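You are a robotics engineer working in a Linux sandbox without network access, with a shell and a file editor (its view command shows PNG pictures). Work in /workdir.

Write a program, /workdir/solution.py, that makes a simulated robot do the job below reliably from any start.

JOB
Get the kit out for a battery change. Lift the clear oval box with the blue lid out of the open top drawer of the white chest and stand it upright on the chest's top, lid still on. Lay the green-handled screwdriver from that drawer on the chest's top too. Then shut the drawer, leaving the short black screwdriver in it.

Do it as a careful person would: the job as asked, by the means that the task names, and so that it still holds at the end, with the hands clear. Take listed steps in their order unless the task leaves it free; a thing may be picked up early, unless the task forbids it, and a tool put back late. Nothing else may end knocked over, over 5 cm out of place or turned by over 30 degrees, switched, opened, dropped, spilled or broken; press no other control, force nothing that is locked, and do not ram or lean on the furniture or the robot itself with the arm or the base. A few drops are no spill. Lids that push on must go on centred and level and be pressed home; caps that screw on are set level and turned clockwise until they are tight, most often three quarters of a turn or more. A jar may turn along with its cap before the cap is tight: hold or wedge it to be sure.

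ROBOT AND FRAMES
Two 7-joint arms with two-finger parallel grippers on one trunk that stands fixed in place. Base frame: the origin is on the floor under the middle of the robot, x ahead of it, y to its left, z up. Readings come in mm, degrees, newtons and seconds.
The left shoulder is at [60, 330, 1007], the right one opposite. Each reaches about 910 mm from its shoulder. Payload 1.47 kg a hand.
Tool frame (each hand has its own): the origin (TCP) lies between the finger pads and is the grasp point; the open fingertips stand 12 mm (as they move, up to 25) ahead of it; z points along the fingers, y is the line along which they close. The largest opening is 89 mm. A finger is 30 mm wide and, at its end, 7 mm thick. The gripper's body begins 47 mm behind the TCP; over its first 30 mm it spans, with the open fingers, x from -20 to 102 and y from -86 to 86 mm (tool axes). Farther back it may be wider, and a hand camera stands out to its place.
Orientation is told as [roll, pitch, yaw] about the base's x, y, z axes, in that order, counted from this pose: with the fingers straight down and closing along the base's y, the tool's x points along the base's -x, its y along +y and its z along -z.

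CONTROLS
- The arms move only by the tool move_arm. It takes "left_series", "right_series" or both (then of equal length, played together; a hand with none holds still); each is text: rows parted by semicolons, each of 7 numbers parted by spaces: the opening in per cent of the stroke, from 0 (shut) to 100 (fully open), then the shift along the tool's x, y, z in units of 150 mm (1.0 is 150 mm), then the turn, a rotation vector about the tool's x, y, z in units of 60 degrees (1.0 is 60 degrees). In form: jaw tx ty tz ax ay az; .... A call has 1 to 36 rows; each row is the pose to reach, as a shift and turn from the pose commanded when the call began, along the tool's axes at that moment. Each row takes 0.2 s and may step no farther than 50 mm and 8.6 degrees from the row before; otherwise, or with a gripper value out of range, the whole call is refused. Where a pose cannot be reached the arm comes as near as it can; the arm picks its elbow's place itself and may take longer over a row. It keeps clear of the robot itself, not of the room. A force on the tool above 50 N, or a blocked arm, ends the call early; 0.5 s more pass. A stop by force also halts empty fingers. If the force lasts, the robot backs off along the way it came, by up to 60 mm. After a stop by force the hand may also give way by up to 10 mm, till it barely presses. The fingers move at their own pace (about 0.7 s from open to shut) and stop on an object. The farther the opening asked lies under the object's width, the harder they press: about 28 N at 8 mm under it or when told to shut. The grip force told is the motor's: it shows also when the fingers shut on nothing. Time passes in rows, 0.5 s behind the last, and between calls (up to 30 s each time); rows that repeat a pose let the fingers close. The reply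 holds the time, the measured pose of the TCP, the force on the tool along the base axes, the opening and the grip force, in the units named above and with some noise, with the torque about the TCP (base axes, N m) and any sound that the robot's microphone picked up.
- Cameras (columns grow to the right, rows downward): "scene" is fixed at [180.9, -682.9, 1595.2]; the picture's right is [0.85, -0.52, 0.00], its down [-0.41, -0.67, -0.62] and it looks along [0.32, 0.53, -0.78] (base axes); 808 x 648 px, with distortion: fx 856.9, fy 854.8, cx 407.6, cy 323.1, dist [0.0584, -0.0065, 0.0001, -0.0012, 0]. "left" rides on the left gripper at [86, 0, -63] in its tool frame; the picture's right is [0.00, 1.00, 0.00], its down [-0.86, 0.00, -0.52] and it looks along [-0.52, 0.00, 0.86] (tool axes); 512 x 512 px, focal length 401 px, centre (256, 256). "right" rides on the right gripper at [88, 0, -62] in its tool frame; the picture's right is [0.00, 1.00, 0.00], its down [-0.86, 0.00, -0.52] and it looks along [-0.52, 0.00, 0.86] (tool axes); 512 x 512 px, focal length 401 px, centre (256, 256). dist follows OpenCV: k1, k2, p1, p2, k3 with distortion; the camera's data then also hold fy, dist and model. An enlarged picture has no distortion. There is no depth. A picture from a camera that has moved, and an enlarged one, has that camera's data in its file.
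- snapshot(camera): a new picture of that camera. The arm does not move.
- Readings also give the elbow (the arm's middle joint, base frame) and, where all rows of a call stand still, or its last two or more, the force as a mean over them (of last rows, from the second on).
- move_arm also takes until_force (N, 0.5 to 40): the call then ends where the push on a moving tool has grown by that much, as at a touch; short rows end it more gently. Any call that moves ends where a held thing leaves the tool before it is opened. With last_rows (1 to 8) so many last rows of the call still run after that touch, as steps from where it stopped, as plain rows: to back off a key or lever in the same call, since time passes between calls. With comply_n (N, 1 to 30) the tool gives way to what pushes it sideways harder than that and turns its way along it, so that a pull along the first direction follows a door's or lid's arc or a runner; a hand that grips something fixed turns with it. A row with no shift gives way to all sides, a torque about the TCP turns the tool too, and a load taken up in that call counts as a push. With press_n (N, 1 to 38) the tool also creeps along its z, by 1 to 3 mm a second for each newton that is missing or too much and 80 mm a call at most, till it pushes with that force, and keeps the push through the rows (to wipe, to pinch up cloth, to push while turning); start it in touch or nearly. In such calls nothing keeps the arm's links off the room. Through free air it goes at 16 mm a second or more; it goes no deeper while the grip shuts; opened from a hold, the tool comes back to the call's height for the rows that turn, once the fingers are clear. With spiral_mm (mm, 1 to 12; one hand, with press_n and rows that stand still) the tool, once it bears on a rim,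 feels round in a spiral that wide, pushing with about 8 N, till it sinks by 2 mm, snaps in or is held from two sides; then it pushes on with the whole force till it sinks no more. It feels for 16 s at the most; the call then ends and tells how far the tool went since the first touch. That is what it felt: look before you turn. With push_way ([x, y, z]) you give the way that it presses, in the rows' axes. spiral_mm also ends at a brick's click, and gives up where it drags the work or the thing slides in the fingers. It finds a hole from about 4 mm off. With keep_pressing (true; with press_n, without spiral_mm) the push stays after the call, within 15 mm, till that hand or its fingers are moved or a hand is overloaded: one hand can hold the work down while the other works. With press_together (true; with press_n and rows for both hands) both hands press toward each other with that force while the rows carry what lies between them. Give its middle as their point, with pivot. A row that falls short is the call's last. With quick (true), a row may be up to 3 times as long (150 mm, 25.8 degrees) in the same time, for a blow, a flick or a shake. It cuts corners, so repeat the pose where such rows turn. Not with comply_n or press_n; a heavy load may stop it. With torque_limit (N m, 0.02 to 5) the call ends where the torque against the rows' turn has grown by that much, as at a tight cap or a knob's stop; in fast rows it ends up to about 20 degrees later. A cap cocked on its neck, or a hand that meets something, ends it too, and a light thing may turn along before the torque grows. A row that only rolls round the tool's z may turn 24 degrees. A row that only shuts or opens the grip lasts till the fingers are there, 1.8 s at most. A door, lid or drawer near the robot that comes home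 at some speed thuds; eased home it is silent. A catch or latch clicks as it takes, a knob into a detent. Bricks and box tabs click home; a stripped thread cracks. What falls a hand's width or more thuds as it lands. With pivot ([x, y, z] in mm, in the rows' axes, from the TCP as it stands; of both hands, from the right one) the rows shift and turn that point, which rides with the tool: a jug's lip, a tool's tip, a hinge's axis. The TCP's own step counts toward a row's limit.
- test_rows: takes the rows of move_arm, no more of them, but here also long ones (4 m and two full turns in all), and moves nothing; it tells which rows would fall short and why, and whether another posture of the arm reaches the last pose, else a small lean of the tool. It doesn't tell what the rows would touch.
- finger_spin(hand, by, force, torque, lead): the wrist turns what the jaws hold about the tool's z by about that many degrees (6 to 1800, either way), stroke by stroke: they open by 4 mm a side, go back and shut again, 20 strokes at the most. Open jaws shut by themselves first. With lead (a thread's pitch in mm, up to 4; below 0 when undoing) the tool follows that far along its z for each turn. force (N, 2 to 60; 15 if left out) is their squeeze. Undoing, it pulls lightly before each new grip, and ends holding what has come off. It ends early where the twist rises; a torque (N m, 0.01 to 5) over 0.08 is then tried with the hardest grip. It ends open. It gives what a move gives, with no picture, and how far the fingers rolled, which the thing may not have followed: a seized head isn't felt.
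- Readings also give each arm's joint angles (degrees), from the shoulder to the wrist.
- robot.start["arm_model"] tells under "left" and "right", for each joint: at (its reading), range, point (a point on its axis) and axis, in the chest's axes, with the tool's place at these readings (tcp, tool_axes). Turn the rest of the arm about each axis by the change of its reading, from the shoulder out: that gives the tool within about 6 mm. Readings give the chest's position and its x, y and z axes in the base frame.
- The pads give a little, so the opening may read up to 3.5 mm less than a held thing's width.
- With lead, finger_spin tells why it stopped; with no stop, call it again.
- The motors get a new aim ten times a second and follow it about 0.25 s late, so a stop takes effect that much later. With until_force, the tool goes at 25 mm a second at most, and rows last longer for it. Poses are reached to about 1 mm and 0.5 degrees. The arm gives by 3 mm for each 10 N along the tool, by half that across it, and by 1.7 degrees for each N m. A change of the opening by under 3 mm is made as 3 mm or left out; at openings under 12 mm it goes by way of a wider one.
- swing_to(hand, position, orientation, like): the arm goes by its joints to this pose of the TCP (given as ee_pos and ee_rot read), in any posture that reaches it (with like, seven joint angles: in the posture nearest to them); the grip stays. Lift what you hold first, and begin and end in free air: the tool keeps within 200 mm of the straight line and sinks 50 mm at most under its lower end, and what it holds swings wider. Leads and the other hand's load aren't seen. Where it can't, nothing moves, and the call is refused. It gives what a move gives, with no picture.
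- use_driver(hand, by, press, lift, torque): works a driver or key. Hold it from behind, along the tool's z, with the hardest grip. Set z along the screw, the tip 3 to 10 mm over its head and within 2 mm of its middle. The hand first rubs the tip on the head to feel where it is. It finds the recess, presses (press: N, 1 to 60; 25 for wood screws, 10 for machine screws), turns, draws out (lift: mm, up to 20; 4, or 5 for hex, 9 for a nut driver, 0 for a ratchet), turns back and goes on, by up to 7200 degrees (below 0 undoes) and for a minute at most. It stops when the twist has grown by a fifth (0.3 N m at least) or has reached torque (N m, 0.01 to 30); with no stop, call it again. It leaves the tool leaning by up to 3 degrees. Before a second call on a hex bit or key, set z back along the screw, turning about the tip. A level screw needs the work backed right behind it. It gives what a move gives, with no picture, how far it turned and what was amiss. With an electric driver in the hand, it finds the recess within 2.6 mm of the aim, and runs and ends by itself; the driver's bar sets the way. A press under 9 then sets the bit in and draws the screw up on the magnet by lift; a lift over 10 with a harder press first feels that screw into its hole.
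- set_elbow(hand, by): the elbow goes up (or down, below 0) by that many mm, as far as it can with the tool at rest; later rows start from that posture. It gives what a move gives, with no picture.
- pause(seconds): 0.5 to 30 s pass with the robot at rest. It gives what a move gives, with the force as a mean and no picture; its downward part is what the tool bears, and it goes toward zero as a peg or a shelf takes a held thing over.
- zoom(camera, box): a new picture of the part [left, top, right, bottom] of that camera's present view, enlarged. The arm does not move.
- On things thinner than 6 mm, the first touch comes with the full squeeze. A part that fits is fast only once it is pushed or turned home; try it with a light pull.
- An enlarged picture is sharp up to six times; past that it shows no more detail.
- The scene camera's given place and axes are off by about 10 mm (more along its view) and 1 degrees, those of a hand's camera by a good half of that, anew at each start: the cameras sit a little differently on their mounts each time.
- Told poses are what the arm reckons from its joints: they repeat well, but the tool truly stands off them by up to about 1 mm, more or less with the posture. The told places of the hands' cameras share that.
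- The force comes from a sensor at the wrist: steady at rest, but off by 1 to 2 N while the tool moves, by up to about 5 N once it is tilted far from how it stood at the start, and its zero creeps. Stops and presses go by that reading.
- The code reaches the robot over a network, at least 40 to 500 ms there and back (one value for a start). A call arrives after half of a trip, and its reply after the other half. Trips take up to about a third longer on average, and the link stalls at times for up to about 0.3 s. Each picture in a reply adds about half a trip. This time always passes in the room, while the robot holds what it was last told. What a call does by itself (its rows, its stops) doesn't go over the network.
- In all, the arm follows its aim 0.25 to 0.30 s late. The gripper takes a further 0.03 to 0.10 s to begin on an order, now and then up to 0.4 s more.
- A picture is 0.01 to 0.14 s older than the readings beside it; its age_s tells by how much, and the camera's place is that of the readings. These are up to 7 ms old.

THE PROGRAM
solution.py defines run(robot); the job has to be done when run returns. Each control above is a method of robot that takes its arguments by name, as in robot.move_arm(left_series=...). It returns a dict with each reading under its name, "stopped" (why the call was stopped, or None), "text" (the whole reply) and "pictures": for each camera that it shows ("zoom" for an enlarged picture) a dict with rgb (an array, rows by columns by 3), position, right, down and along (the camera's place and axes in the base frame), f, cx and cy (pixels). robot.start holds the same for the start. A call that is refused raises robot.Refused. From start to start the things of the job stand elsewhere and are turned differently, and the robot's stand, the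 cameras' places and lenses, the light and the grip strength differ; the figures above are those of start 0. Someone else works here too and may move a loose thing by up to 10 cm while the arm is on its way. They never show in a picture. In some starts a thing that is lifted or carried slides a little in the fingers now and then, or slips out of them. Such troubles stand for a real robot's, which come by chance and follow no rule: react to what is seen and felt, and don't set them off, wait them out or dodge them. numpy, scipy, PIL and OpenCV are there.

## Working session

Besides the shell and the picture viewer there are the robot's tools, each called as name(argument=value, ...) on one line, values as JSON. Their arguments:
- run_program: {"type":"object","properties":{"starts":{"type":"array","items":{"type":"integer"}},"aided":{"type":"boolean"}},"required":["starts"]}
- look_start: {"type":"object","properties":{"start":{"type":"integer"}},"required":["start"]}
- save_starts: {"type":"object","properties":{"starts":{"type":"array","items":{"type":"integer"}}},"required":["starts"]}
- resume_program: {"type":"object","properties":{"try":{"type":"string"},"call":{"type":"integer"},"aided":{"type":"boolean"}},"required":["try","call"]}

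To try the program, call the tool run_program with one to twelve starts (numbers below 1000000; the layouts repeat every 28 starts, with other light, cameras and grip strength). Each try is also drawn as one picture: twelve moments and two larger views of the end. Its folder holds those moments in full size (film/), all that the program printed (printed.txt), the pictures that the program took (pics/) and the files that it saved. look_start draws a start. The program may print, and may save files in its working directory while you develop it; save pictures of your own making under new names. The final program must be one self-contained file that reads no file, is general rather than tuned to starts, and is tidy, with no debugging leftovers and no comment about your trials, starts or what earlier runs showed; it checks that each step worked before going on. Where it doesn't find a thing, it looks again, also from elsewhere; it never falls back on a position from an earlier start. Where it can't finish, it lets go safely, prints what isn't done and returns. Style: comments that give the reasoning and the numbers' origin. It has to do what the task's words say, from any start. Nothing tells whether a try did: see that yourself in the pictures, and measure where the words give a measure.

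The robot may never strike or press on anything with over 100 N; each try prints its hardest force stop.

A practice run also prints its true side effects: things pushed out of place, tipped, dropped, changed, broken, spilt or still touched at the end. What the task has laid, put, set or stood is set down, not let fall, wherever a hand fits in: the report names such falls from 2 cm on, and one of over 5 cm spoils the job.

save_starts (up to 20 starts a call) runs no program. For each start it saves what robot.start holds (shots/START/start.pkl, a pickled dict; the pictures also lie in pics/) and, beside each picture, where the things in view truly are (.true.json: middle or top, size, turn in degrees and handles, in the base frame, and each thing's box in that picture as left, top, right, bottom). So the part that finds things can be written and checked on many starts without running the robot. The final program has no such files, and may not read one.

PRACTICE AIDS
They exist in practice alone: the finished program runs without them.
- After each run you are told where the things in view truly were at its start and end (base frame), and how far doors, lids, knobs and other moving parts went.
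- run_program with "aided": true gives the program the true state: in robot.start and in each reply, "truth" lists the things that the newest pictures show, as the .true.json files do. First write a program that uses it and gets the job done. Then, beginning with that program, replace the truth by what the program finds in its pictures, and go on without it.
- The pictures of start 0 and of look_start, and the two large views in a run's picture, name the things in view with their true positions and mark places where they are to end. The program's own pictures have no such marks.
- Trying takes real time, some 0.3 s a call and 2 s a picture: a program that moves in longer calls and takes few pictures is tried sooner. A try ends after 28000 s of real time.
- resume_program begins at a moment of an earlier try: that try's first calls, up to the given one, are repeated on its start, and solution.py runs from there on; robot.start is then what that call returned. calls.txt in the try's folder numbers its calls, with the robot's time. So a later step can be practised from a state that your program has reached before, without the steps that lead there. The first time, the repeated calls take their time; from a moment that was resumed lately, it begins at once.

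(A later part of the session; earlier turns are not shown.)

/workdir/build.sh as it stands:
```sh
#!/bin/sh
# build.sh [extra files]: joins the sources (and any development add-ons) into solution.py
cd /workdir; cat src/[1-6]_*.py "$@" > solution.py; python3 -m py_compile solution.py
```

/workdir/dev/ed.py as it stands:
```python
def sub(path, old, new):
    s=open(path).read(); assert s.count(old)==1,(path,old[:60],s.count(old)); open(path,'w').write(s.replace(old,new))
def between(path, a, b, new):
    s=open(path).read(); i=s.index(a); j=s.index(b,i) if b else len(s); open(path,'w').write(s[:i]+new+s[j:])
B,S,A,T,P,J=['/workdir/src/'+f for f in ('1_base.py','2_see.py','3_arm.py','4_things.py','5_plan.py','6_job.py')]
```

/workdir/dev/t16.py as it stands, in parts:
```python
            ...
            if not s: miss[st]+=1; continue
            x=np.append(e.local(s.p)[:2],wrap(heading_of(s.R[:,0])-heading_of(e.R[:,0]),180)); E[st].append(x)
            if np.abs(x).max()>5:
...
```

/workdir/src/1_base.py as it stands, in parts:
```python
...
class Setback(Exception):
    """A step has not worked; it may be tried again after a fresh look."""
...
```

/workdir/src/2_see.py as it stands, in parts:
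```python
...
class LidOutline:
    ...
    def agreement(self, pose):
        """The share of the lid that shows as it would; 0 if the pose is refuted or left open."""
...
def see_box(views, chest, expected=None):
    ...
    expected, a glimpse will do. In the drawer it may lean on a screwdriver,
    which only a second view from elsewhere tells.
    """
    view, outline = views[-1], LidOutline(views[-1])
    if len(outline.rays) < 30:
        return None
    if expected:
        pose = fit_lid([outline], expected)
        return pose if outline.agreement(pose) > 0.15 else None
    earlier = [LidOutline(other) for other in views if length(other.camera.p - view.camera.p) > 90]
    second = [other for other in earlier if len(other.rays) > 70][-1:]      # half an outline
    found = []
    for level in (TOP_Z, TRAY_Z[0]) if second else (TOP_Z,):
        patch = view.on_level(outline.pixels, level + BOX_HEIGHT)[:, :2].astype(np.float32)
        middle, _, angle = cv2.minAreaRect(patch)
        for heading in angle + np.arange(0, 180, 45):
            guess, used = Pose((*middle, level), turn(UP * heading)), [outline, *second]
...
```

```bash
cd /workdir && cp src_bak4/2_see.py src/2_see.py && sed -e 's/E\[st\].append(x)/E[st].append(x); AG[st].append((round(float(LidOutline(w).agreement(s)),2),round(float(np.abs(x).max()),1)))/' -e 's/^ims=\[\];/AG={"before":[],"after":[]}; ims=[];/' dev/t16.py > dev/t17.py && echo 'for k in AG: print(k,sorted(AG[k]))' >> dev/t17.py && python3 dev/t17.py 2>/dev/null
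```

```text
after runs/024_start26/pics/075_right.png [10.7  9.9 17.4]
after runs/025_start48/pics/036_right.png [-2.3 -4.4  5.3]
after runs/025_start54/pics/059_left.png [ -7.6 -11.7 -10.4]
before 57 miss 2 mean [0. 0. 0.] sd [0. 0. 0.] max [0. 0. 0.]
after 50 miss 9 mean [ 0.   0.3 -0.4] sd [2.1 2.9 3.4] max [10.7 11.7 17.4]
before [(0.18, 0.0), (0.2, 0.0), (0.27, 0.0), (0.36, 0.0), (0.36, 0.0), (0.37, 0.0), (0.37, 0.0), (0.37, 0.0), (0.39, 0.0), (0.39, 0.0), (0.42, 0.0), (0.43, 0.0), (0.44, 0.0), (0.45, 0.0), (0.45, 0.0), (0.46, 0.0), (0.46, 0.0), (0.46, 0.0), (0.46, 0.0), (0.46, 0.0), (0.46, 0.0), (0.46, 0.0), (0.46, 0.0), (0.46, 0.0), (0.47, 0.0), (0.48, 0.0), (0.48, 0.0), (0.48, 0.0), (0.48, 0.0), (0.48, 0.0), (0.48, 0.0), (0.48, 0.0), (0.48, 0.0), (0.49, 0.0), (0.49, 0.0), (0.49, 0.0), (0.49, 0.0), (0.49, 0.0), (0.49, 0.0), (0.5, 0.0), (0.5, 0.0), (0.5, 0.0), (0.5, 0.0), (0.51, 0.0), (0.51, 0.0), (0.51, 0.0), (0.51, 0.0), (0.53, 0.0), (0.54, 0.0), (0.54, 0.0), (0.54, 0.0), (0.54, 0.0), (0.55, 0.0), (0.57, 0.0), (0.58, 0.0), (0.58, 0.0), (0.6, 0.0)]
after [(0.15, 1.1), (0.16, 11.7), (0.17, 0.8), (0.19, 4.2), (0.2, 1.7), (0.2, 2.4), (0.2, 3.9), (0.21, 2.4), (0.22, 2.7), (0.23, 2.7), (0.23, 2.9), (0.24, 2.1), (0.25, 5.3), (0.26, 1.7), (0.26, 4.8), (0.26, 17.4), (0.27, 1.4), (0.28, 0.4), (0.28, 2.0), (0.28, 3.7), (0.28, 4.4), (0.29, 0.9), (0.3, 1.2), (0.3, 1.9), (0.3, 1.9), (0.3, 2.5), (0.3, 2.6), (0.3, 3.0), (0.3, 3.2), (0.3, 4.1), (0.31, 0.7), (0.31, 1.6), (0.31, 1.8), (0.31, 1.9), (0.31, 2.1), (0.32, 1.1), (0.32, 1.2), (0.32, 1.4), (0.32, 3.1), (0.33, 0.4), (0.33, 1.0), (0.34, 0.6), (0.34, 0.7), (0.34, 0.9), (0.34, 1.2), (0.35, 1.8), (0.36, 1.9), (0.37, 0.7), (0.37, 1.7), (0.39, 1.6)]
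```

```bash
cd /workdir && python3 - <<'E'
import sys; sys.path.insert(0,'dev')
from ed import *
sub(S,'outline.agreement(pose) > 0.15 else','outline.agreement(pose) > 0.2 else')
E
./build.sh dev/wrap.py
```

```text
(no output)
```

run_program(starts=[57,58,59,60,61,62,63,64,65,66,67,68])

```text
start 57: the program ran to its end; ended at 199 s after 76 calls; force stops 0; side effects: none; picture: runs/026_start57/film.png
truly, at the start (base frame, mm): oval box middle [547.0, 109.0, 474.0], turned -117.0 degrees; drawer chest top top [729.0, -176.0, 603.0], turned -135.0 degrees; cross-head screwdriver middle [435.0, -2.0, 434.0], turned 137.0 degrees; top drawer middle [486.0, 68.0, 464.0], slid to 300.0 (shut 0.0, open 300.0); drawer lock middle [536.0, 288.0, 561.0], turned to -0.0 degrees (shut 0.0, open 90.0); blue box lid middle [547.0, 109.0, 521.0], turned -117.0 degrees; stubby flat screwdriver middle [529.0, -121.0, 434.0], turned -43.0 degrees; zinc-carbon battery middle [564.0, 132.0, 435.0], turned -119.0 degrees; zinc-carbon battery middle [542.0, 72.0, 435.0], turned -109.0 degrees
truly, at the end (base frame, mm): oval box middle [742.0, -95.0, 652.0], turned -120.0 degrees; drawer chest top top [729.0, -176.0, 603.0], turned -135.0 degrees; cross-head screwdriver middle [636.0, -250.0, 612.0], turned 135.0 degrees; top drawer middle [698.0, -144.0, 464.0], slid to -0.0 (shut 0.0, open 300.0)
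truly, parts that move: top drawer slides from 0 (shut) to 300 (open) mm: 300 at the start, -0 to 300 on the way, -0 at the end; drawer lock turns from 0 (shut) to 90 (open) degrees: -0 at the start, -0 to -0 on the way, -0 at the end; locking bar slides from 0 (shut) to 4 (open) mm: -0 at the start, -0 to -0 on the way, -0 at the end; middle drawer slides from 0 (shut) to 300 (open) mm: 0 at the start, 0 to 0 on the way, 0 at the end
69 186.0 attempt/push/touch stopped in row 20 (left hand): the force on the tool changed by as much as was asked; the commanded pose now lies on the row's line, as far along as the tool got {'heard': 'thud'}
The box and the green screwdriver are on the chest's top, and the drawer is shut.

start 58: the program ran to its end; ended at 245 s after 77 calls; force stops 0; side effects: none; picture: runs/026_start58/film.png
truly, at the start (base frame, mm): oval box middle [648.0, 125.0, 474.0], turned 113.0 degrees; drawer chest top top [765.0, -140.0, 603.0], turned -135.0 degrees; cross-head screwdriver middle [499.0, 10.0, 434.0], turned 39.0 degrees; top drawer middle [522.0, 104.0, 464.0], slid to 300.0 (shut 0.0, open 300.0); drawer lock middle [571.0, 323.0, 561.0], turned to -0.0 degrees (shut 0.0, open 90.0); blue box lid middle [648.0, 125.0, 521.0], turned 113.0 degrees
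truly, at the end (base frame, mm): oval box middle [674.0, -137.0, 652.0], turned 46.0 degrees; drawer chest top top [765.0, -140.0, 603.0], turned -135.0 degrees; cross-head screwdriver middle [766.0, -241.0, 612.0], turned 60.0 degrees; top drawer middle [734.0, -108.0, 464.0], slid to -0.0 (shut 0.0, open 300.0); blue box lid middle [674.0, -137.0, 699.0], turned 46.0 degrees
truly, parts that move: top drawer slides from 0 (shut) to 300 (open) mm: 300 at the start, -0 to 300 on the way, -0 at the end; drawer lock turns from 0 (shut) to 90 (open) degrees: -0 at the start, -0 to -0 on the way, -0 at the end; locking bar slides from 0 (shut) to 4 (open) mm: -0 at the start, -0 to -0 on the way, -0 at the end
68 224.8 attempt/push/touch stopped in row 21 (left hand): the force on the tool changed by as much as was asked; the commanded pose now lies on the row's line, as far along as the tool got {'heard': 'thud'}
The box and the green screwdriver are on the chest's top, and the drawer is shut.

start 59: the program ran to its end; ended at 241 s after 88 calls; force stops 0; side effects: none; picture: runs/026_start59/film.png
truly, at the start (base frame, mm): oval box middle [649.0, 129.0, 474.0], turned -36.0 degrees; drawer chest top top [800.0, -176.0, 603.0], turned -135.0 degrees; cross-head screwdriver middle [541.0, 64.0, 434.0], turned 112.0 degrees; top drawer middle [557.0, 68.0, 464.0], slid to 300.0 (shut 0.0, open 300.0); drawer lock middle [607.0, 288.0, 561.0], turned to -0.0 degrees (shut 0.0, open 90.0); blue box lid middle [649.0, 129.0, 521.0], turned -36.0 degrees
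truly, at the end (base frame, mm): oval box middle [678.0, -159.0, 652.0], turned -135.0 degrees; drawer chest top top [800.0, -176.0, 603.0], turned -135.0 degrees; cross-head screwdriver middle [781.0, -256.0, 612.0], turned 60.0 degrees; top drawer middle [769.0, -144.0, 464.0], slid to -0.0 (shut 0.0, open 300.0); blue box lid middle [678.0, -159.0, 699.0], turned -135.0 degrees; zinc-carbon battery middle [628.0, -168.0, 613.0], turned -126.0 degrees
truly, parts that move: top drawer slides from 0 (shut) to 300 (open) mm: 300 at the start, -0 to 300 on the way, -0 at the end; drawer lock turns from 0 (shut) to 90 (open) degrees: -0 at the start, -0 to -0 on the way, -0 at the end; locking bar slides from 0 (shut) to 4 (open) mm: -0 at the start, -0 to -0 on the way, -0 at the end; middle drawer slides from 0 (shut) to 300 (open) mm: 0 at the start, 0 to 0 on the way, 0 at the end; bottom drawer slides from 0 (shut) to 300 (open) mm: 0 at the start, 0 to 0 on the way, 0 at the end
68 198.4 attempt/push/touch stopped in row 20 (left hand): the force on the tool changed by as much as was asked; the commanded pose now lies on the row's line, as far along as the tool got {'heard': 'thud'}
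The box and the green screwdriver are on the chest's top, and the drawer is shut.

start 60: the program ran to its end; ended at 243 s after 78 calls; force stops 0; side effects: none; picture: runs/026_start60/film.png
truly, at the start (base frame, mm): oval box middle [581.0, 100.0, 474.0], turned -35.0 degrees; drawer chest top top [729.0, -176.0, 603.0], turned -135.0 degrees; cross-head screwdriver middle [405.0, -31.0, 434.0], turned 134.0 degrees; top drawer middle [486.0, 68.0, 464.0], slid to 300.0 (shut 0.0, open 300.0); drawer lock middle [536.0, 287.0, 561.0], turned to -0.0 degrees (shut 0.0, open 90.0); blue box lid middle [581.0, 100.0, 521.0], turned -35.0 degrees; zinc-carbon battery middle [560.0, 119.0, 435.0], turned -38.0 degrees; zinc-carbon battery middle [616.0, 89.0, 435.0], turned -28.0 degrees; zinc-carbon battery middle [547.0, 104.0, 435.0], turned -33.0 degrees; stubby flat screwdriver middle [546.0, -105.0, 434.0], turned -43.0 degrees
truly, at the end (base frame, mm): oval box middle [755.0, -113.0, 652.0], turned -30.0 degrees; drawer chest top top [729.0, -176.0, 603.0], turned -135.0 degrees; cross-head screwdriver middle [638.0, -247.0, 612.0], turned 135.0 degrees; top drawer middle [698.0, -144.0, 464.0], slid to -0.0 (shut 0.0, open 300.0)
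truly, parts that move: top drawer slides from 0 (shut) to 300 (open) mm: 300 at the start, -0 to 300 on the way, -0 at the end; drawer lock turns from 0 (shut) to 90 (open) degrees: -0 at the start, -0 to -0 on the way, -0 at the end; locking bar slides from 0 (shut) to 4 (open) mm: -0 at the start, -0 to -0 on the way, -0 at the end; middle drawer slides from 0 (shut) to 300 (open) mm: 0 at the start, 0 to 0 on the way, 0 at the end
69 222.5 attempt/push/touch stopped in row 20 (left hand): the force on the tool changed by as much as was asked; the commanded pose now lies on the row's line, as far along as the tool got {'heard': 'thud'}
The box and the green screwdriver are on the chest's top, and the drawer is shut.

start 61: the program ran to its end; ended at 233 s after 97 calls; force stops 0; side effects: none; picture: runs/026_start61/film.png
truly, at the start (base frame, mm): oval box middle [577.0, 198.0, 474.0], turned -36.0 degrees; drawer chest top top [729.0, -105.0, 603.0], turned -135.0 degrees; cross-head screwdriver middle [527.0, 89.0, 434.0], turned 148.0 degrees; top drawer middle [486.0, 139.0, 464.0], slid to 300.0 (shut 0.0, open 300.0); drawer lock middle [536.0, 358.0, 561.0], turned to -0.0 degrees (shut 0.0, open 90.0); blue box lid middle [577.0, 198.0, 521.0], turned -36.0 degrees; stubby flat screwdriver middle [531.0, -49.0, 434.0], turned -43.0 degrees
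truly, at the end (base frame, mm): oval box middle [745.0, -52.0, 652.0], turned -31.0 degrees; cross-head screwdriver middle [621.0, -192.0, 612.0], turned 135.0 degrees; top drawer middle [698.0, -73.0, 464.0], slid to -0.0 (shut 0.0, open 300.0)
truly, parts that move: top drawer slides from 0 (shut) to 300 (open) mm: 300 at the start, -0 to 300 on the way, -0 at the end; drawer lock turns from 0 (shut) to 90 (open) degrees: -0 at the start, -0 to -0 on the way, -0 at the end; locking bar slides from 0 (shut) to 4 (open) mm: -0 at the start, -0 to -0 on the way, -0 at the end
28 67.9 transfer/carry/go stopped in row 4 (left hand): the held thing left the tool; the commanded pose is now the measured one 
Setback: the left hand didn't arrive: stopped in row 4 (left hand): the held thing left the tool; the commanded pose is now the measured one.
90 220.6 attempt/push/touch stopped in row 21 (left hand): the force on the tool changed by as much as was asked; the commanded pose now lies on the row's line, as far along as the tool got {'heard': 'thud'}
The box and the green screwdriver are on the chest's top, and the drawer is shut.

start 62: the program ran to its end; ended at 253 s after 88 calls; force stops 0; side effects: none; picture: runs/026_start62/film.png
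truly, at the start (base frame, mm): oval box middle [632.0, 132.0, 474.0], turned 129.0 degrees; drawer chest top top [800.0, -176.0, 603.0], turned -135.0 degrees; cross-head screwdriver middle [482.0, 40.0, 434.0], turned -169.0 degrees; top drawer middle [557.0, 68.0, 464.0], slid to 300.0 (shut 0.0, open 300.0); drawer lock middle [607.0, 288.0, 561.0], turned to -0.0 degrees (shut 0.0, open 90.0); blue box lid middle [632.0, 132.0, 521.0], turned 129.0 degrees; zinc-carbon battery middle [601.0, 151.0, 435.0], turned 137.0 degrees; zinc-carbon battery middle [663.0, 119.0, 435.0], turned 132.0 degrees; zinc-carbon battery middle [647.0, 107.0, 435.0], turned 127.0 degrees
truly, at the end (base frame, mm): oval box middle [680.0, -136.0, 652.0], turned 45.0 degrees; drawer chest top top [800.0, -176.0, 603.0], turned -135.0 degrees; cross-head screwdriver middle [770.0, -259.0, 612.0], turned 30.0 degrees; top drawer middle [769.0, -144.0, 464.0], slid to -0.0 (shut 0.0, open 300.0); blue box lid middle [680.0, -136.0, 699.0], turned 45.0 degrees
truly, parts that move: top drawer slides from 0 (shut) to 300 (open) mm: 300 at the start, -0 to 300 on the way, -0 at the end; drawer lock turns from 0 (shut) to 90 (open) degrees: -0 at the start, -0 to -0 on the way, -0 at the end; locking bar slides from 0 (shut) to 4 (open) mm: -0 at the start, -0 to -0 on the way, -0 at the end; middle drawer slides from 0 (shut) to 300 (open) mm: 0 at the start, 0 to 0 on the way, 0 at the end
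68 207.0 attempt/push/touch stopped in row 19 (left hand): the force on the tool changed by as much as was asked; the commanded pose now lies on the row's line, as far along as the tool got {'heard': 'thud'}
The box and the green screwdriver are on the chest's top, and the drawer is shut.

start 63: the program ran to its end; ended at 216 s after 78 calls; force stops 0; side effects: none; picture: runs/026_start63/film.png
truly, at the start (base frame, mm): oval box middle [494.0, 148.0, 474.0], turned -138.0 degrees; drawer chest top top [694.0, -140.0, 603.0], turned -135.0 degrees; cross-head screwdriver middle [377.0, 7.0, 434.0], turned -7.0 degrees; top drawer middle [451.0, 104.0, 464.0], slid to 300.0 (shut 0.0, open 300.0); drawer lock middle [501.0, 323.0, 561.0], turned to -0.0 degrees (shut 0.0, open 90.0); stubby flat screwdriver middle [451.0, -129.0, 434.0], turned -43.0 degrees; blue box lid middle [494.0, 148.0, 521.0], turned -138.0 degrees
truly, at the end (base frame, mm): oval box middle [701.0, -64.0, 652.0], turned -135.0 degrees; cross-head screwdriver middle [587.0, -233.0, 612.0], turned -45.0 degrees; top drawer middle [663.0, -108.0, 464.0], slid to -0.0 (shut 0.0, open 300.0)
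truly, parts that move: top drawer slides from 0 (shut) to 300 (open) mm: 300 at the start, -0 to 300 on the way, -0 at the end; drawer lock turns from 0 (shut) to 90 (open) degrees: -0 at the start, -0 to -0 on the way, -0 at the end; locking bar slides from 0 (shut) to 4 (open) mm: -0 at the start, -0 to -0 on the way, -0 at the end
69 198.9 attempt/push/touch stopped in row 23 (left hand): the force on the tool changed by as much as was asked; the commanded pose now lies on the row's line, as far along as the tool got {'heard': 'thud'}
The box and the green screwdriver are on the chest's top, and the drawer is shut.

start 64: the program ran to its end; ended at 217 s after 77 calls; force stops 0; side effects: none; picture: runs/026_start64/film.png
truly, at the start (base frame, mm): oval box middle [624.0, 174.0, 474.0], turned -36.0 degrees; drawer chest top top [765.0, -140.0, 603.0], turned -135.0 degrees; cross-head screwdriver middle [487.0, 74.0, 434.0], turned 87.0 degrees; top drawer middle [522.0, 104.0, 464.0], slid to 300.0 (shut 0.0, open 300.0); drawer lock middle [571.0, 323.0, 561.0], turned to -0.0 degrees (shut 0.0, open 90.0); blue box lid middle [624.0, 174.0, 521.0], turned -36.0 degrees; stubby flat screwdriver middle [578.0, -72.0, 434.0], turned -43.0 degrees
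truly, at the end (base frame, mm): oval box middle [673.0, -134.0, 652.0], turned -135.0 degrees; drawer chest top top [765.0, -140.0, 603.0], turned -135.0 degrees; cross-head screwdriver middle [786.0, -208.0, 612.0], turned 60.0 degrees; top drawer middle [734.0, -108.0, 464.0], slid to -0.0 (shut 0.0, open 300.0); blue box lid middle [673.0, -134.0, 699.0], turned -135.0 degrees; zinc-carbon battery middle [627.0, -144.0, 613.0], turned -127.0 degrees
truly, parts that move: top drawer slides from 0 (shut) to 300 (open) mm: 300 at the start, -0 to 300 on the way, -0 at the end; drawer lock turns from 0 (shut) to 90 (open) degrees: -0 at the start, -0 to -0 on the way, -0 at the end; locking bar slides from 0 (shut) to 4 (open) mm: -0 at the start, -0 to -0 on the way, -0 at the end
68 200.0 attempt/push/touch stopped in row 21 (left hand): the force on the tool changed by as much as was asked; the commanded pose now lies on the row's line, as far along as the tool got {'heard': 'thud'}
The box and the green screwdriver are on the chest's top, and the drawer is shut.

start 65: the program ran to its end; ended at 310 s after 127 calls; force stops 0; side effects: none; picture: runs/026_start65/film.png
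truly, at the start (base frame, mm): oval box middle [598.0, 103.0, 474.0], turned -35.0 degrees; drawer chest top top [765.0, -211.0, 603.0], turned -135.0 degrees; cross-head screwdriver middle [496.0, -20.0, 434.0], turned -73.0 degrees; top drawer middle [522.0, 33.0, 464.0], slid to 300.0 (shut 0.0, open 300.0); drawer lock middle [572.0, 252.0, 561.0], turned to -0.0 degrees (shut 0.0, open 90.0); blue box lid middle [598.0, 103.0, 521.0], turned -35.0 degrees
truly, at the end (base frame, mm): oval box middle [795.0, -154.0, 652.0], turned -59.0 degrees; drawer chest top top [765.0, -211.0, 603.0], turned -135.0 degrees; cross-head screwdriver middle [686.0, -297.0, 612.0], turned -44.0 degrees; top drawer middle [734.0, -179.0, 464.0], slid to -0.0 (shut 0.0, open 300.0)
truly, parts that move: top drawer slides from 0 (shut) to 300 (open) mm: 300 at the start, -0 to 300 on the way, -0 at the end; drawer lock turns from 0 (shut) to 90 (open) degrees: -0 at the start, -0 to -0 on the way, -0 at the end; locking bar slides from 0 (shut) to 4 (open) mm: -0 at the start, -0 to -0 on the way, -0 at the end; middle drawer slides from 0 (shut) to 300 (open) mm: 0 at the start, 0 to 0 on the way, 0 at the end
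29 81.4 transfer/carry/go stopped in row 9 (right hand): the held thing left the tool; the commanded pose is now the measured one {'heard': 'thud'}
Setback: the right hand didn't arrive: stopped in row 9 (right hand): the held thing left the tool; the commanded pose is now the measured one.
45 116.1 carry/creep/go stopped in row 8 (right hand): the held thing left the tool; the commanded pose is now the measured one 
Setback: the right hand didn't arrive: stopped in row 8 (right hand): the held thing left the tool; the commanded pose is now the measured one.
64 155.6 transfer/carry/go stopped in row 9 (right hand): the held thing left the tool; the commanded pose is now the measured one {'heard': 'thud'}
Setback: the right hand didn't arrive: stopped in row 9 (right hand): the held thing left the tool; the commanded pose is now the measured one.
120 296.3 attempt/push/touch stopped in row 20 (left hand): the force on the tool changed by as much as was asked; the commanded pose now lies on the row's line, as far along as the tool got {'heard': 'thud'}
The box and the green screwdriver are on the chest's top, and the drawer is shut.

start 66: the program ran to its end; ended at 208 s after 78 calls; force stops 0; side effects: none; picture: runs/026_start66/film.png
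truly, at the start (base frame, mm): oval box middle [477.0, 132.0, 474.0], turned 129.0 degrees; drawer chest top top [694.0, -140.0, 603.0], turned -135.0 degrees; cross-head screwdriver middle [358.0, 23.0, 434.0], turned -33.0 degrees; top drawer middle [451.0, 104.0, 464.0], slid to 300.0 (shut 0.0, open 300.0); blue box lid middle [477.0, 132.0, 521.0], turned 129.0 degrees; drawer lock middle [501.0, 323.0, 561.0], turned to -0.0 degrees (shut 0.0, open 90.0); zinc-carbon battery middle [446.0, 152.0, 435.0], turned 137.0 degrees; zinc-carbon battery middle [492.0, 108.0, 435.0], turned 127.0 degrees
truly, at the end (base frame, mm): oval box middle [743.0, -59.0, 652.0], turned 120.0 degrees; drawer chest top top [694.0, -140.0, 603.0], turned -135.0 degrees; cross-head screwdriver middle [622.0, -215.0, 612.0], turned -31.0 degrees; top drawer middle [663.0, -108.0, 464.0], slid to -0.0 (shut 0.0, open 300.0)
truly, parts that move: top drawer slides from 0 (shut) to 300 (open) mm: 300 at the start, -0 to 300 on the way, -0 at the end; drawer lock turns from 0 (shut) to 90 (open) degrees: -0 at the start, -0 to -0 on the way, -0 at the end; locking bar slides from 0 (shut) to 4 (open) mm: -0 at the start, -0 to -0 on the way, -0 at the end
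69 191.0 attempt/push/touch stopped in row 21 (left hand): the force on the tool changed by as much as was asked; the commanded pose now lies on the row's line, as far along as the tool got {'heard': 'thud'}
The box and the green screwdriver are on the chest's top, and the drawer is shut.

start 67: the program ran to its end; ended at 192 s after 77 calls; force stops 0; side effects: none; picture: runs/026_start67/film.png
truly, at the start (base frame, mm): oval box middle [560.0, 229.0, 474.0], turned -59.0 degrees; drawer chest top top [729.0, -105.0, 603.0], turned -135.0 degrees; cross-head screwdriver middle [449.0, 92.0, 434.0], turned -87.0 degrees; top drawer middle [486.0, 139.0, 464.0], slid to 300.0 (shut 0.0, open 300.0); drawer lock middle [536.0, 358.0, 561.0], turned to -0.0 degrees (shut 0.0, open 90.0); blue box lid middle [560.0, 229.0, 521.0], turned -59.0 degrees; stubby flat screwdriver middle [534.0, -45.0, 434.0], turned -43.0 degrees
truly, at the end (base frame, mm): oval box middle [737.0, -28.0, 652.0], turned -120.0 degrees; drawer chest top top [729.0, -105.0, 603.0], turned -135.0 degrees; cross-head screwdriver middle [674.0, -186.0, 612.0], turned -15.0 degrees; top drawer middle [698.0, -73.0, 464.0], slid to -0.0 (shut 0.0, open 300.0)
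truly, parts that move: top drawer slides from 0 (shut) to 300 (open) mm: 300 at the start, -0 to 300 on the way, -0 at the end; drawer lock turns from 0 (shut) to 90 (open) degrees: -0 at the start, -0 to -0 on the way, -0 at the end; locking bar slides from 0 (shut) to 4 (open) mm: -0 at the start, -0 to -0 on the way, -0 at the end
70 179.2 attempt/push/touch stopped in row 21 (left hand): the force on the tool changed by as much as was asked; the commanded pose now lies on the row's line, as far along as the tool got {'heard': 'thud'}
The box and the green screwdriver are on the chest's top, and the drawer is shut.

start 68: the program ran to its end; ended at 200 s after 78 calls; force stops 0; side effects: none; picture: runs/026_start68/film.png
truly, at the start (base frame, mm): oval box middle [581.0, 137.0, 474.0], turned -22.0 degrees; drawer chest top top [694.0, -140.0, 603.0], turned -135.0 degrees; cross-head screwdriver middle [392.0, 34.0, 434.0], turned -43.0 degrees; top drawer middle [451.0, 104.0, 464.0], slid to 300.0 (shut 0.0, open 300.0); drawer lock middle [501.0, 323.0, 561.0], turned to -0.0 degrees (shut 0.0, open 90.0); blue box lid middle [581.0, 137.0, 521.0], turned -22.0 degrees; zinc-carbon battery middle [547.0, 133.0, 435.0], turned -19.0 degrees
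truly, at the end (base frame, mm): oval box middle [734.0, -64.0, 652.0], turned -30.0 degrees; drawer chest top top [694.0, -140.0, 603.0], turned -135.0 degrees; cross-head screwdriver middle [613.0, -227.0, 612.0], turned -45.0 degrees; top drawer middle [663.0, -108.0, 464.0], slid to -0.0 (shut 0.0, open 300.0)
truly, parts that move: top drawer slides from 0 (shut) to 300 (open) mm: 300 at the start, -0 to 300 on the way, -0 at the end; drawer lock turns from 0 (shut) to 90 (open) degrees: -0 at the start, -0 to -0 on the way, -0 at the end; locking bar slides from 0 (shut) to 4 (open) mm: -0 at the start, -0 to -0 on the way, -0 at the end; middle drawer slides from 0 (shut) to 300 (open) mm: 0 at the start, 0 to 0 on the way, 0 at the end
69 182.1 attempt/push/touch stopped in row 20 (left hand): the force on the tool changed by as much as was asked; the commanded pose now lies on the row's line, as far along as the tool got {'heard': 'thud'}
The box and the green screwdriver are on the chest's top, and the drawer is shut.
```

View /workdir/runs/026_start65/film.png

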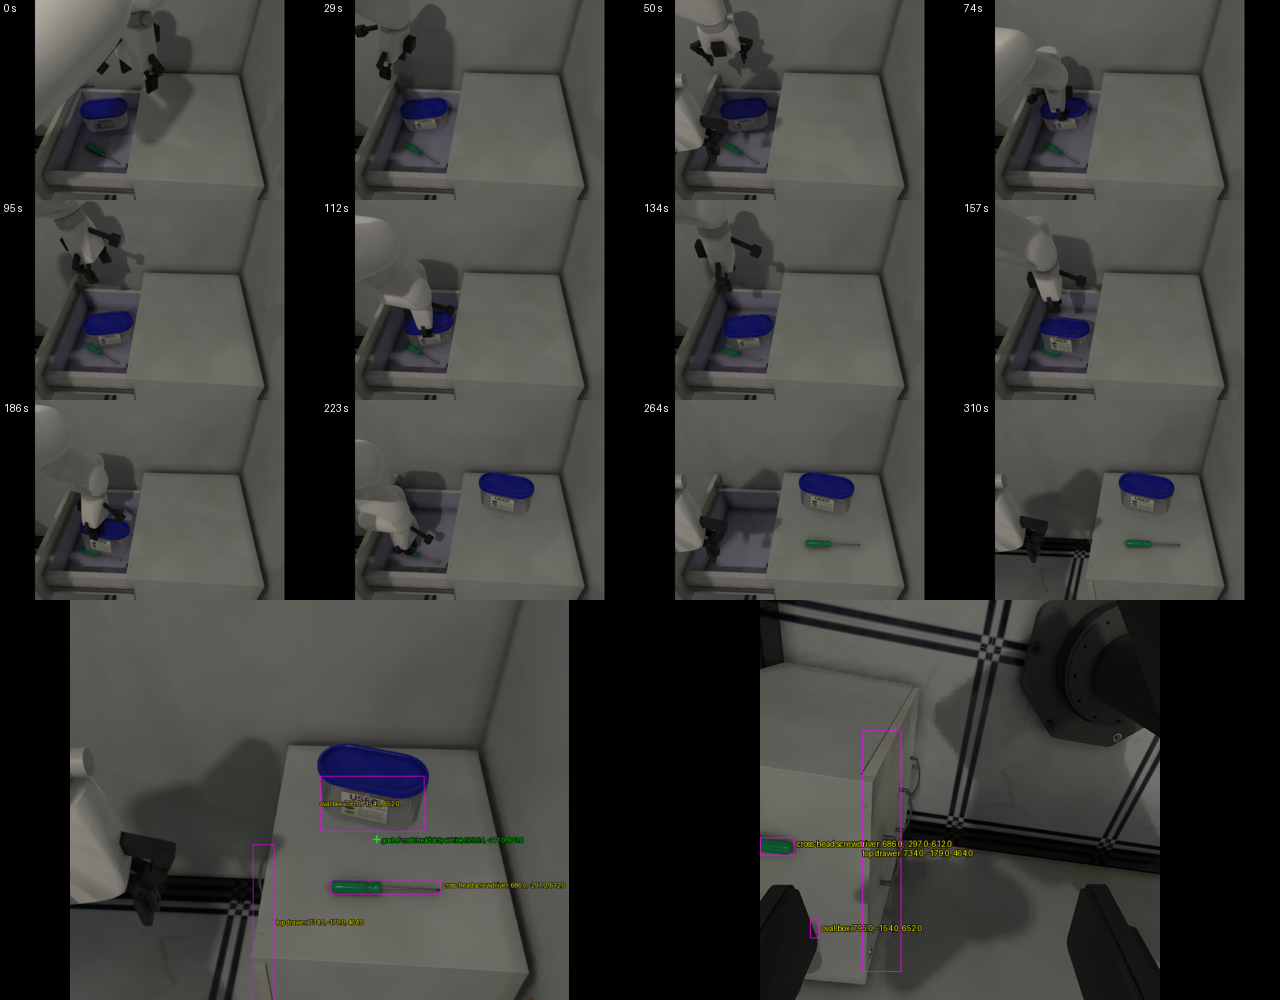

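```bash
cd /workdir && cut -c1-260 runs/026_start65/log.txt | sed -n 14,115p
```

```text
14 t 42.9 views/attempt/swing/swing left [515.6, -18.0, 810.7] [-0.1, 17.2, 56.9] F [0.1, 0.1, 0.3] w 88.8 0.1 [  28   31    5  102   20   49 -104]  
15 g/survey/views/open_look/look left []
  >> survey (array([ 765.8, -207.6,  135.3,  298. ]), [array([-0.6,  1.3,  9.6,  0.1,  0.2, -0.8]), array([ 8.6, -3. ,  3.4,  0.1, -0.3, -0.3])]) (35.9s)
16 bring_out/g/locate/open_look/look left []
17 t 50.3 views/attempt/swing/swing left [564.0, 48.5, 810.6] [0.1, 17.0, -123.4] F [-0.3, 0.0, -0.2] w 88.8 0.1 [ 41  32  -7 101 -18  49 103]  
18 g/locate/views/open_look/look left []
  >> locate ('the oval box', '[598.6 103.5 425. ] -34.3') (6.3s)
  >> plan_transfer ('right', 7, 0, 53, array([  0. , -46.5, 120.6]), array([ 0.,  0., -1.]), '[ 23. -40. 603.] -165.0') (0.3s)
19 t 53.5 come_near/swing/park/swing left [319.8, 270.4, 899.5] [0.2, 0.1, -55.3] F [-0.2, 0.5, -0.3] w 88.8 0.1 [ 13 -38   0 161   0  56 138]  
20 t 59.3 take/come_near/swing/swing right [577.8, 44.9, 800.2] [-0.1, 0.1, -34.4] F [-0.1, -0.1, -0.1] w 88.8 0.0 [  35   44    2   82   -2   55 -109]  
21 t 62.2 take/come_near/go right [577.9, 44.8, 648.3] [0.0, 0.0, -34.4] F [0.3, -0.1, 0.2] w 31.8 0.1 [  34   61    2   78   -3   41 -108]  
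22 t 66.6 come_near/creep/go right [572.0, 65.4, 573.5] [0.0, 0.0, -34.0] F [0.3, 0.0, 0.0] w 31.8 0.0 [  37   74    1   67   -2   39 -107]  
23 transfer/take/g/look_closer/look right []
  >> look_closer [599.  104.6 425. ] -35.5 (0.9s)
24 t 68.3 take/creep/go right [571.5, 66.0, 565.6] [-0.1, 0.0, -35.5] F [-0.1, 0.1, 0.0] w 31.8 0.1 [  37   75    1   66   -2   39 -106]  
25 t 73.9 transfer/take/touch right [572.4, 67.0, 546.0] [0.0, 0.0, -35.5] F [-0.7, -0.6, 2.2] w 31.4 0.0 [  37   79    1   62   -2   39 -106] stopped in row 25 (right hand): TOUCH 
26 t 75.7 transfer/take/set_jaws right [572.1, 66.6, 546.7] [0.0, 0.1, -35.4] F [0.0, 0.2, 2.5] w 8.1 27.6 [  37   79    1   63   -2   38 -106]  
27 transfer/take/g/look_closer/look right []
  >> look_closer [600.1 103.  425. ] -38.3 (0.8s)
28 t 79.0 carry/creep/go right [576.8, 44.8, 572.6] [0.1, 0.0, -34.4] F [-0.2, 0.1, -1.5] w 8.1 28.1 [  34   72    2   71   -3   37 -108]  
29 t 81.4 transfer/carry/go right [576.6, 44.4, 688.6] [0.2, 0.0, -34.4] F [-0.2, 0.3, -0.1] w 0.0 22.8 [  33   55    3   82   -4   43 -108] stopped in row 9 (right hand): the held thing left the tool; the commanded pose is now the measured one {'heard': 'thud
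30 t 83.2 attempt/transfer/set_jaws right [577.0, 44.8, 688.5] [0.2, 0.0, -34.4] F [0.0, 0.1, 0.1] w 31.8 0.1 [  33   55    3   82   -4   43 -108]  
31 t 85.0 attempt/withdraw/go right [576.4, 44.0, 716.7] [0.2, 0.0, -34.4] F [0.0, 0.2, -0.2] w 31.8 0.1 [  33   52    4   83   -4   45 -107]  
32 t 87.3 attempt/withdraw/go right [576.9, 45.8, 800.0] [0.3, 0.0, -34.4] F [0.1, 0.2, -0.1] w 31.8 0.0 [  32   43    5   83   -4   54 -107]  
33 t 89.1 locate/open_look/set_jaws right [577.2, 45.5, 799.8] [0.2, 0.0, -34.4] F [0.0, 0.2, -0.2] w 88.4 0.0 [  32   43    5   82   -4   54 -107]  
34 bring_out/g/locate/open_look/look right []
35 t 94.9 views/attempt/swing/swing right [564.5, -19.2, 810.9] [0.1, 17.2, 125.7] F [0.1, 0.2, -0.2] w 88.4 0.1 [ 42  35  -6  97 -18  51 103]  
36 g/locate/views/open_look/look right []
  >> locate ('the oval box', '[568.9  27.8 425. ] 146.0') (7.3s)
  >> plan_transfer ('right', 7, 0, 23, array([  0. ,  46.5, 120.6]), array([ 0.,  0., -1.]), '[ 23. -40. 603.] 15.0') (0.3s)
37 t 97.5 take/come_near/swing/swing right [538.7, -5.9, 800.0] [0.2, 0.0, 146.1] F [0.1, 0.1, -0.1] w 88.4 0.1 [ 34  32   0 101   0  47  68]  
38 t 100.5 take/come_near/go right [538.6, -5.7, 648.4] [-0.3, 0.0, 146.0] F [0.1, 0.2, 0.3] w 32.6 0.1 [34 51  0 99  0 30 68]  
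39 t 104.5 come_near/creep/go right [542.4, -10.8, 572.7] [0.3, -0.1, 145.9] F [0.0, 0.1, -0.2] w 32.6 0.1 [34 63  0 91  0 26 67]  
40 transfer/take/g/look_closer/look right []
  >> look_closer [568.5  25.8 425. ] 145.6 (0.6s)
41 t 106.2 take/creep/go right [542.1, -12.8, 565.7] [-0.2, 0.0, 146.0] F [0.0, 0.1, 0.0] w 32.6 0.1 [34 64  0 92  0 25 67]  
42 t 111.9 transfer/take/touch right [542.5, -12.3, 545.7] [-0.3, 0.0, 146.0] F [-0.6, -0.6, 1.7] w 32.6 0.0 [34 67  0 89  1 24 67] stopped in row 25 (right hand): TOUCH 
43 t 113.7 transfer/take/set_jaws right [542.3, -12.2, 547.6] [-0.3, 0.0, 145.9] F [0.0, 0.0, 3.4] w 7.8 27.8 [34 67  0 89  1 24 67]  
44 transfer/take/g/look_closer/look right []
  >> look_closer [568.3  26.1 425. ] 144.5 (0.8s)
45 t 116.1 carry/creep/go right [539.5, -8.0, 571.8] [0.2, 0.0, 146.0] F [-0.1, 0.0, 0.0] w 0.0 21.0 [34 63  0 92  1 26 68] stopped in row 8 (right hand): the held thing left the tool; the commanded pose is now the measured one 
46 t 117.6 attempt/transfer/set_jaws right [539.4, -8.2, 571.7] [0.2, 0.0, 146.0] F [0.1, 0.0, 0.0] w 31.8 0.1 [34 63  0 92  1 26 68]  
47 t 119.4 attempt/withdraw/go right [539.3, -8.0, 600.0] [0.3, 0.0, 146.0] F [0.0, 0.1, -0.3] w 31.8 0.0 [34 58  0 94  1 27 67]  
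48 t 123.8 attempt/withdraw/go right [539.5, -8.0, 799.8] [0.2, 0.0, 146.0] F [-0.1, 0.2, 0.1] w 31.8 0.0 [ 35  32  -1 101   1  47  67]  
49 t 125.5 locate/open_look/set_jaws right [539.5, -7.9, 799.8] [0.2, 0.0, 146.0] F [0.0, 0.1, 0.0] w 88.4 0.0 [ 35  32  -1 101   1  47  67]  
50 bring_out/g/locate/open_look/look right []
51 t 127.8 views/attempt/swing/swing right [564.4, -19.5, 810.7] [-0.2, 17.0, 125.6] F [-0.1, 0.2, -0.1] w 88.4 0.1 [ 42  34  -6  97 -18  50 103]  
52 g/locate/views/open_look/look right []
53 t 130.4 views/attempt/swing/swing right [731.7, -206.2, 974.6] [-0.2, 17.0, 104.0] F [-0.2, 0.1, 0.0] w 88.4 0.0 [ 19  50  -6  43 -12  87  92]  
54 g/locate/views/open_look/look right []
  >> locate ('the oval box', '[565.6  11.  425. ] 143.5') (6.6s)
  >> plan_transfer ('right', 8, 0, 21, array([  0. ,  46.5, 120.6]), array([ 0.,  0., -1.]), '[ 23. -40. 603.] 15.0') (0.3s)
55 t 133.6 take/come_near/swing/swing right [525.6, -14.7, 800.0] [0.1, 0.1, 143.5] F [0.1, 0.1, -0.2] w 88.4 0.1 [ 34  30   0 106   0  45  71]  
56 t 136.6 take/come_near/go right [526.7, -14.1, 648.4] [-0.1, 0.0, 143.5] F [-0.1, 0.2, 0.1] w 31.4 0.0 [ 34  49   0 102   0  28  70]  
57 t 140.7 come_near/creep/go right [537.1, -26.2, 572.7] [-0.1, 0.0, 143.5] F [-0.2, 0.0, -0.2] w 31.4 0.1 [32 61  0 96  0 23 69]  
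58 transfer/take/g/look_closer/look right []
  >> look_closer [558.8  14.  425. ] 142.4 (0.8s)
59 t 142.6 take/creep/go right [530.7, -23.0, 566.5] [-0.1, 0.0, 142.2] F [0.1, 0.0, 0.0] w 31.4 0.0 [34 62  0 96  1 22 70]  
60 t 148.4 transfer/take/touch right [531.0, -22.6, 545.9] [-0.2, 0.0, 142.3] F [-0.2, -0.1, 1.0] w 31.4 0.2 [34 65  0 93  1 21 70] stopped in row 25 (right hand): TOUCH 
61 t 150.2 transfer/take/set_jaws right [531.0, -22.6, 546.8] [0.3, 0.0, 142.2] F [-0.3, -0.1, 3.9] w 7.8 27.7 [34 65  0 93  1 22 70]  
62 transfer/take/g/look_closer/look right []
  >> look_closer [558.9  13.9 425. ] 140.7 (0.8s)
63 t 153.3 carry/creep/go right [526.0, -15.5, 572.4] [0.1, 0.0, 143.8] F [0.0, 0.0, -1.3] w 7.8 28.5 [34 61  0 96  1 23 70]  
64 t 155.6 transfer/carry/go right [525.9, -15.4, 693.6] [-0.3, 0.1, 143.8] F [0.0, 0.1, 0.3] w 0.0 23.0 [ 35  42  -1 105   1  32  70] stopped in row 9 (right hand): the held thing left the tool; the commanded pose is now the measured one {'heard': 'thud'}
65 t 157.4 attempt/transfer/set_jaws right [525.8, -15.4, 693.6] [-0.1, 0.0, 143.8] F [0.0, 0.1, 0.0] w 31.8 0.1 [ 35  42  -1 105   1  32  70]  
66 t 159.2 attempt/withdraw/go right [526.2, -15.0, 721.6] [-0.2, 0.1, 143.8] F [0.2, 0.1, -0.1] w 31.8 0.1 [ 35  39  -1 106   1  35  70]  
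67 t 161.5 attempt/withdraw/go right [525.4, -15.8, 800.2] [-0.1, 0.0, 143.8] F [0.0, 0.0, -0.1] w 31.8 0.0 [ 35  29  -1 106   1  44  70]  
68 t 163.3 locate/open_look/set_jaws right [525.4, -15.9, 800.2] [-0.1, 0.0, 143.8] F [0.0, 0.0, -0.3] w 88.8 0.1 [ 35  29  -1 106   1  44  70]  
69 bring_out/g/locate/open_look/look right []
70 t 165.7 views/attempt/swing/swing right [564.5, -20.3, 810.5] [-0.1, 17.3, 125.7] F [0.0, 0.0, -0.3] w 88.8 0.1 [ 42  34  -6  97 -18  50 103]  
71 g/locate/views/open_look/look right []
72 t 169.2 views/attempt/swing/swing right [732.0, -204.9, 975.0] [-0.2, 17.0, 103.9] F [0.0, 0.2, -0.3] w 88.8 0.1 [ 19  51  -6  42 -12  88  92]  
73 g/locate/views/open_look/look right []
  >> locate ('the oval box', '[525.5  -1.4 430.1] 128.8') (8.0s)
  >> plan_transfer ('right', 6, 0, 38, array([  0. ,  46.5, 120.6]), array([ 0.,  0., -1.]), '[ 23. -60. 603.] -15.0') (0.3s)
74 t 172.9 take/come_near/swing/swing right [518.1, -9.1, 799.6] [13.3, -1.1, 128.6] F [0.1, 0.0, -0.1] w 88.8 0.1 [35 38  0 89  0 66 86]  
75 t 176.0 take/come_near/go right [517.7, -9.4, 648.4] [13.8, -1.0, 129.1] F [-0.1, 0.0, -0.2] w 32.6 0.0 [35 56  0 86  0 52 86]  
76 t 179.6 come_near/creep/go right [519.2, -10.0, 585.4] [13.8, -1.0, 128.6] F [0.1, 0.0, -0.1] w 32.6 0.1 [35 65  0 81  1 48 86]  
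77 transfer/take/g/look_closer/look right []
  >> look_closer [515.7  -1.3 430.1] 119.8 (0.6s)
78 t 181.8 take/creep/go right [506.7, -10.0, 577.3] [13.3, -1.1, 119.8] F [-0.1, 0.1, 0.0] w 32.6 0.1 [36 64 -1 84  4 45 92]  
79 t 186.3 transfer/take/touch right [504.0, -10.9, 564.1] [13.0, -0.9, 119.7] F [0.0, -0.1, 1.6] w 32.6 0.0 [36 66 -1 84  4 43 92] stopped in row 19 (right hand): TOUCH 
80 t 188.1 transfer/take/set_jaws right [503.6, -11.1, 563.5] [13.1, -0.9, 119.7] F [0.4, -0.1, 0.0] w 8.1 27.9 [36 66 -1 84  4 43 92]  
81 transfer/take/g/look_closer/look right []
  >> look_closer [517.5  -4.5 430.1] 117.9 (0.8s)
82 t 190.4 carry/creep/go right [513.0, -12.5, 586.4] [13.6, -1.0, 128.6] F [0.0, 0.0, -1.8] w 7.8 27.8 [36 64 -1 83  1 47 86]  
83 t 197.5 transfer/carry/go right [750.1, -172.5, 755.6] [-4.1, -0.1, 120.5] F [0.1, 0.3, -1.4] w 7.8 28.3 [15 61 -4 60  6 56 69]  
84 t 199.3 set_down/lower/touch right [749.9, -172.5, 737.9] [-4.0, -0.1, 120.5] F [0.0, 0.1, -1.4] w 7.8 27.9 [15 63 -4 60  6 54 69]  
85 t 202.5 set_down/lower/touch right [750.4, -172.6, 725.7] [-4.1, -0.1, 120.5] F [0.4, 0.0, -0.1] w 7.8 27.8 [15 64 -4 59  6 53 69] stopped in row 12 (right hand): TOUCH 
86 t 204.1 attempt/transfer/set_jaws right [750.4, -172.6, 725.7] [-4.1, -0.1, 120.5] F [-0.1, -0.1, 0.0] w 32.6 0.1 [15 64 -4 59  6 53 69]  
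87 t 205.8 attempt/withdraw/go right [748.6, -173.3, 752.9] [-4.0, -0.1, 120.5] F [-0.1, -0.2, -0.4] w 32.6 0.2 [15 61 -4 61  6 55 69]  
88 t 207.6 attempt/withdraw/go right [748.2, -173.7, 800.7] [-4.1, 0.0, 120.5] F [0.0, -0.1, -0.3] w 32.6 0.1 [15 56 -4 61  6 60 69]  
89 t 209.4 locate/open_look/set_jaws right [748.2, -173.6, 800.7] [-4.1, -0.1, 120.5] F [0.1, 0.0, -0.4] w 88.8 0.0 [15 56 -4 61  6 60 69]  
90 bring_out/g/locate/open_look/look right []
  >> locate ('the oval box', '[ 795.8 -154.5  603. ] 120.8') (2.2s)
91 bring_out/g/locate/open_look/look right []
  >> locate ('the green screwdriver', '[466.1  19.2 434. ] -60.5') (0.7s)
  >> plan_transfer ('right', 3, 0.0, 15, array([10. ,  0. , 15.7]), array([ 0.,  0., -1.]), '[ 43. 120. 612.] 180.0') (0.1s)
92 t 212.3 take/come_near/swing/swing right [480.3, 1.5, 800.3] [-0.2, 0.1, 119.3] F [0.1, -0.1, 0.0] w 88.8 0.1 [ 39  25  -1 113   0  42  99]  
93 t 215.4 take/come_near/go right [479.4, 1.9, 647.6] [0.0, 0.1, 119.8] F [0.1, 0.0, -0.1] w 30.0 0.0 [ 39  46  -1 110   1  25  98]  
94 t 223.4 come_near/creep/go right [470.2, 11.0, 477.6] [0.0, 0.1, 119.8] F [0.0, -0.2, -0.2] w 30.0 0.0 [41 74 -1 91  3 15 98]  
95 transfer/take/g/look_closer/look right []
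```

```bash
cd /workdir && for d in runs/0*; do n=$(grep -c "left the tool" $d/calls.txt 2>/dev/null); m=$(grep -c "Setback.*\(left the tool\|slipped\)" $d/printed.txt 2>/dev/null); echo -n "$(basename $d):$m "; done; echo; grep -H "left the tool" runs/0*/log.txt | cut -c1-200; ls; ls dev
```

```text
002_start2:0 003_start14:0 004_start3:0 005_start0:0 005_start11:0 005_start6:0 006_start0:0 006_start1:0 007_start1:0 008_start0:0 008_start2:0 008_start3:0 008_start4:0 008_start5:0 008_start6:0 008_start7:0 008_start8:0 009_start10:0 009_start11:0 009_start12:0 009_start13:0 009_start14:0 009_start15:0 009_start28:0 009_start29:0 009_start30:0 009_start31:0 009_start32:0 009_start9:0 010_start33:0 010_start34:0 010_start35:0 010_start36:0 010_start37:0 010_start38:0 010_start39:0 010_start40:0 010_start41:0 010_start42:0 010_start43:0 010_start56:0 011_start5:0 012_start5:0 013_start5:0 014_start5:0 015_start84:0 015_start87:0 015_start88:0 015_start90:0 015_start91:0 015_start94:0 015_start97:0 015_start99:0 017_start112:0 017_start115:0 017_start116:0 017_start117:0 017_start118:0 017_start119:0 017_start122:0 017_start125:0 018_start112:0 018_start116:0 018_start117:0 018_start119:0 018_start120:0 018_start122:0 018_start125:0 018_start127:0 019_start123:0 019_start124:0 020_start16:0 020_start17:0 020_start18:0 020_start19:0 020_start20:1 020_start21:0 020_start22:0 020_start23:1 020_start24:0 020_start25:0 020_start26:0 020_start27:0 022_start20:1 022_start23:0 023_start20:0 024_start1:0 024_start14:0 024_start17:0 024_start22:0 024_start23:0 024_start26:0 024_start3:0 024_start5:0 025_start44:1 025_start45:0 025_start46:0 025_start47:0 025_start48:0 025_start49:0 025_start50:0 025_start51:0 025_start52:0 025_start53:0 025_start54:1 025_start55:0 026_start57:0 026_start58:0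 026_start59:0 026_start60:0 026_start61:1 026_start62:0 026_start63:0 026_start64:0 026_start65:3 026_start66:0 026_start67:0 026_start68:0 
runs/008_start5/log.txt:24 t 65.4 bring_out/carry/go left [532.5, 138.6, 571.5] [-0.2, -0.3, 144.2] F [0.1, 0.5, -0.1] w 0.0 23.0 [ 22  56   0 109  -1  15 -13] stopped in row 8 (left hand): the held t
runs/015_start94/log.txt:27 t 73.8 transfer/carry/go right [458.3, 82.1, 614.8] [0.1, 0.0, 129.3] F [-0.1, 0.0, -0.1] w 0.0 22.6 [47 55 -1 97  2 28 96] stopped in row 4 (right hand): the held thing le
runs/022_start20/log.txt:26 t 67.4 carry/creep/go right [561.5, 124.9, 570.8] [0.1, -0.1, 130.3] F [-0.1, 0.0, -0.2] w 0.0 21.8 [42 82 -1 50  1 47 92] stopped in row 7 (right hand): the held thing lef
runs/025_start44/log.txt:28 t 77.7 carry/creep/go right [580.2, 51.0, 571.5] [-0.1, 0.0, -35.5] F [-0.2, -0.1, 0.5] w 0.0 22.4 [  34   74    2   68   -4   38 -106] stopped in row 10 (right hand): the 
runs/025_start54/log.txt:28 t 73.8 transfer/carry/go left [505.9, 190.9, 622.2] [0.0, 0.4, 49.6] F [-0.7, 0.3, 0.0] w 0.0 22.9 [  15   43    2  124   -3   13 -111] stopped in row 4 (left hand): the he
runs/026_start61/log.txt:28 t 67.9 transfer/carry/go left [541.3, 155.2, 618.8] [-0.2, -0.1, -36.0] F [0.2, -0.3, 0.0] w 0.0 22.7 [ 26  48  -5 113  12  19 155] stopped in row 4 (left hand): the held t
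runs/026_start65/log.txt:29 t 81.4 transfer/carry/go right [576.6, 44.4, 688.6] [0.2, 0.0, -34.4] F [-0.2, 0.3, -0.1] w 0.0 22.8 [  33   55    3   82   -4   43 -108] stopped in row 9 (right hand): the
runs/026_start65/log.txt:45 t 116.1 carry/creep/go right [539.5, -8.0, 571.8] [0.2, 0.0, 146.0] F [-0.1, 0.0, 0.0] w 0.0 21.0 [34 63  0 92  1 26 68] stopped in row 8 (right hand): the held thing left 
runs/026_start65/log.txt:64 t 155.6 transfer/carry/go right [525.9, -15.4, 693.6] [-0.3, 0.1, 143.8] F [0.0, 0.1, 0.3] w 0.0 23.0 [ 35  42  -1 105   1  32  70] stopped in row 9 (right hand): the held 
__pycache__
build.sh
dev
pics
runs
shots
solution.py
solution_run020.py
src
src_bak1
src_bak2
src_bak3
src_bak4
start0
tools.py
cache.py
dims.py
e1.py
e10.py
e11.py
e2.py
e3.py
e4.py
e5.py
e6.py
e7.py
e8.py
e9.py
ed.py
f2.py
fault.py
g.py
kin0.py
lib0.py
meas.py
mkfault.py
resume.py
st.py
summ.py
t10.py
t11.py
t12.py
t13.py
t14.py
t15.py
t16.py
t17.py
t2.py
t3.py
t4.py
t5.py
t6.py
t7.py
t8.py
t9.py
tcover.py
tplan.py
tpush.py
tsee.py
tviews.py
wrap.py
```

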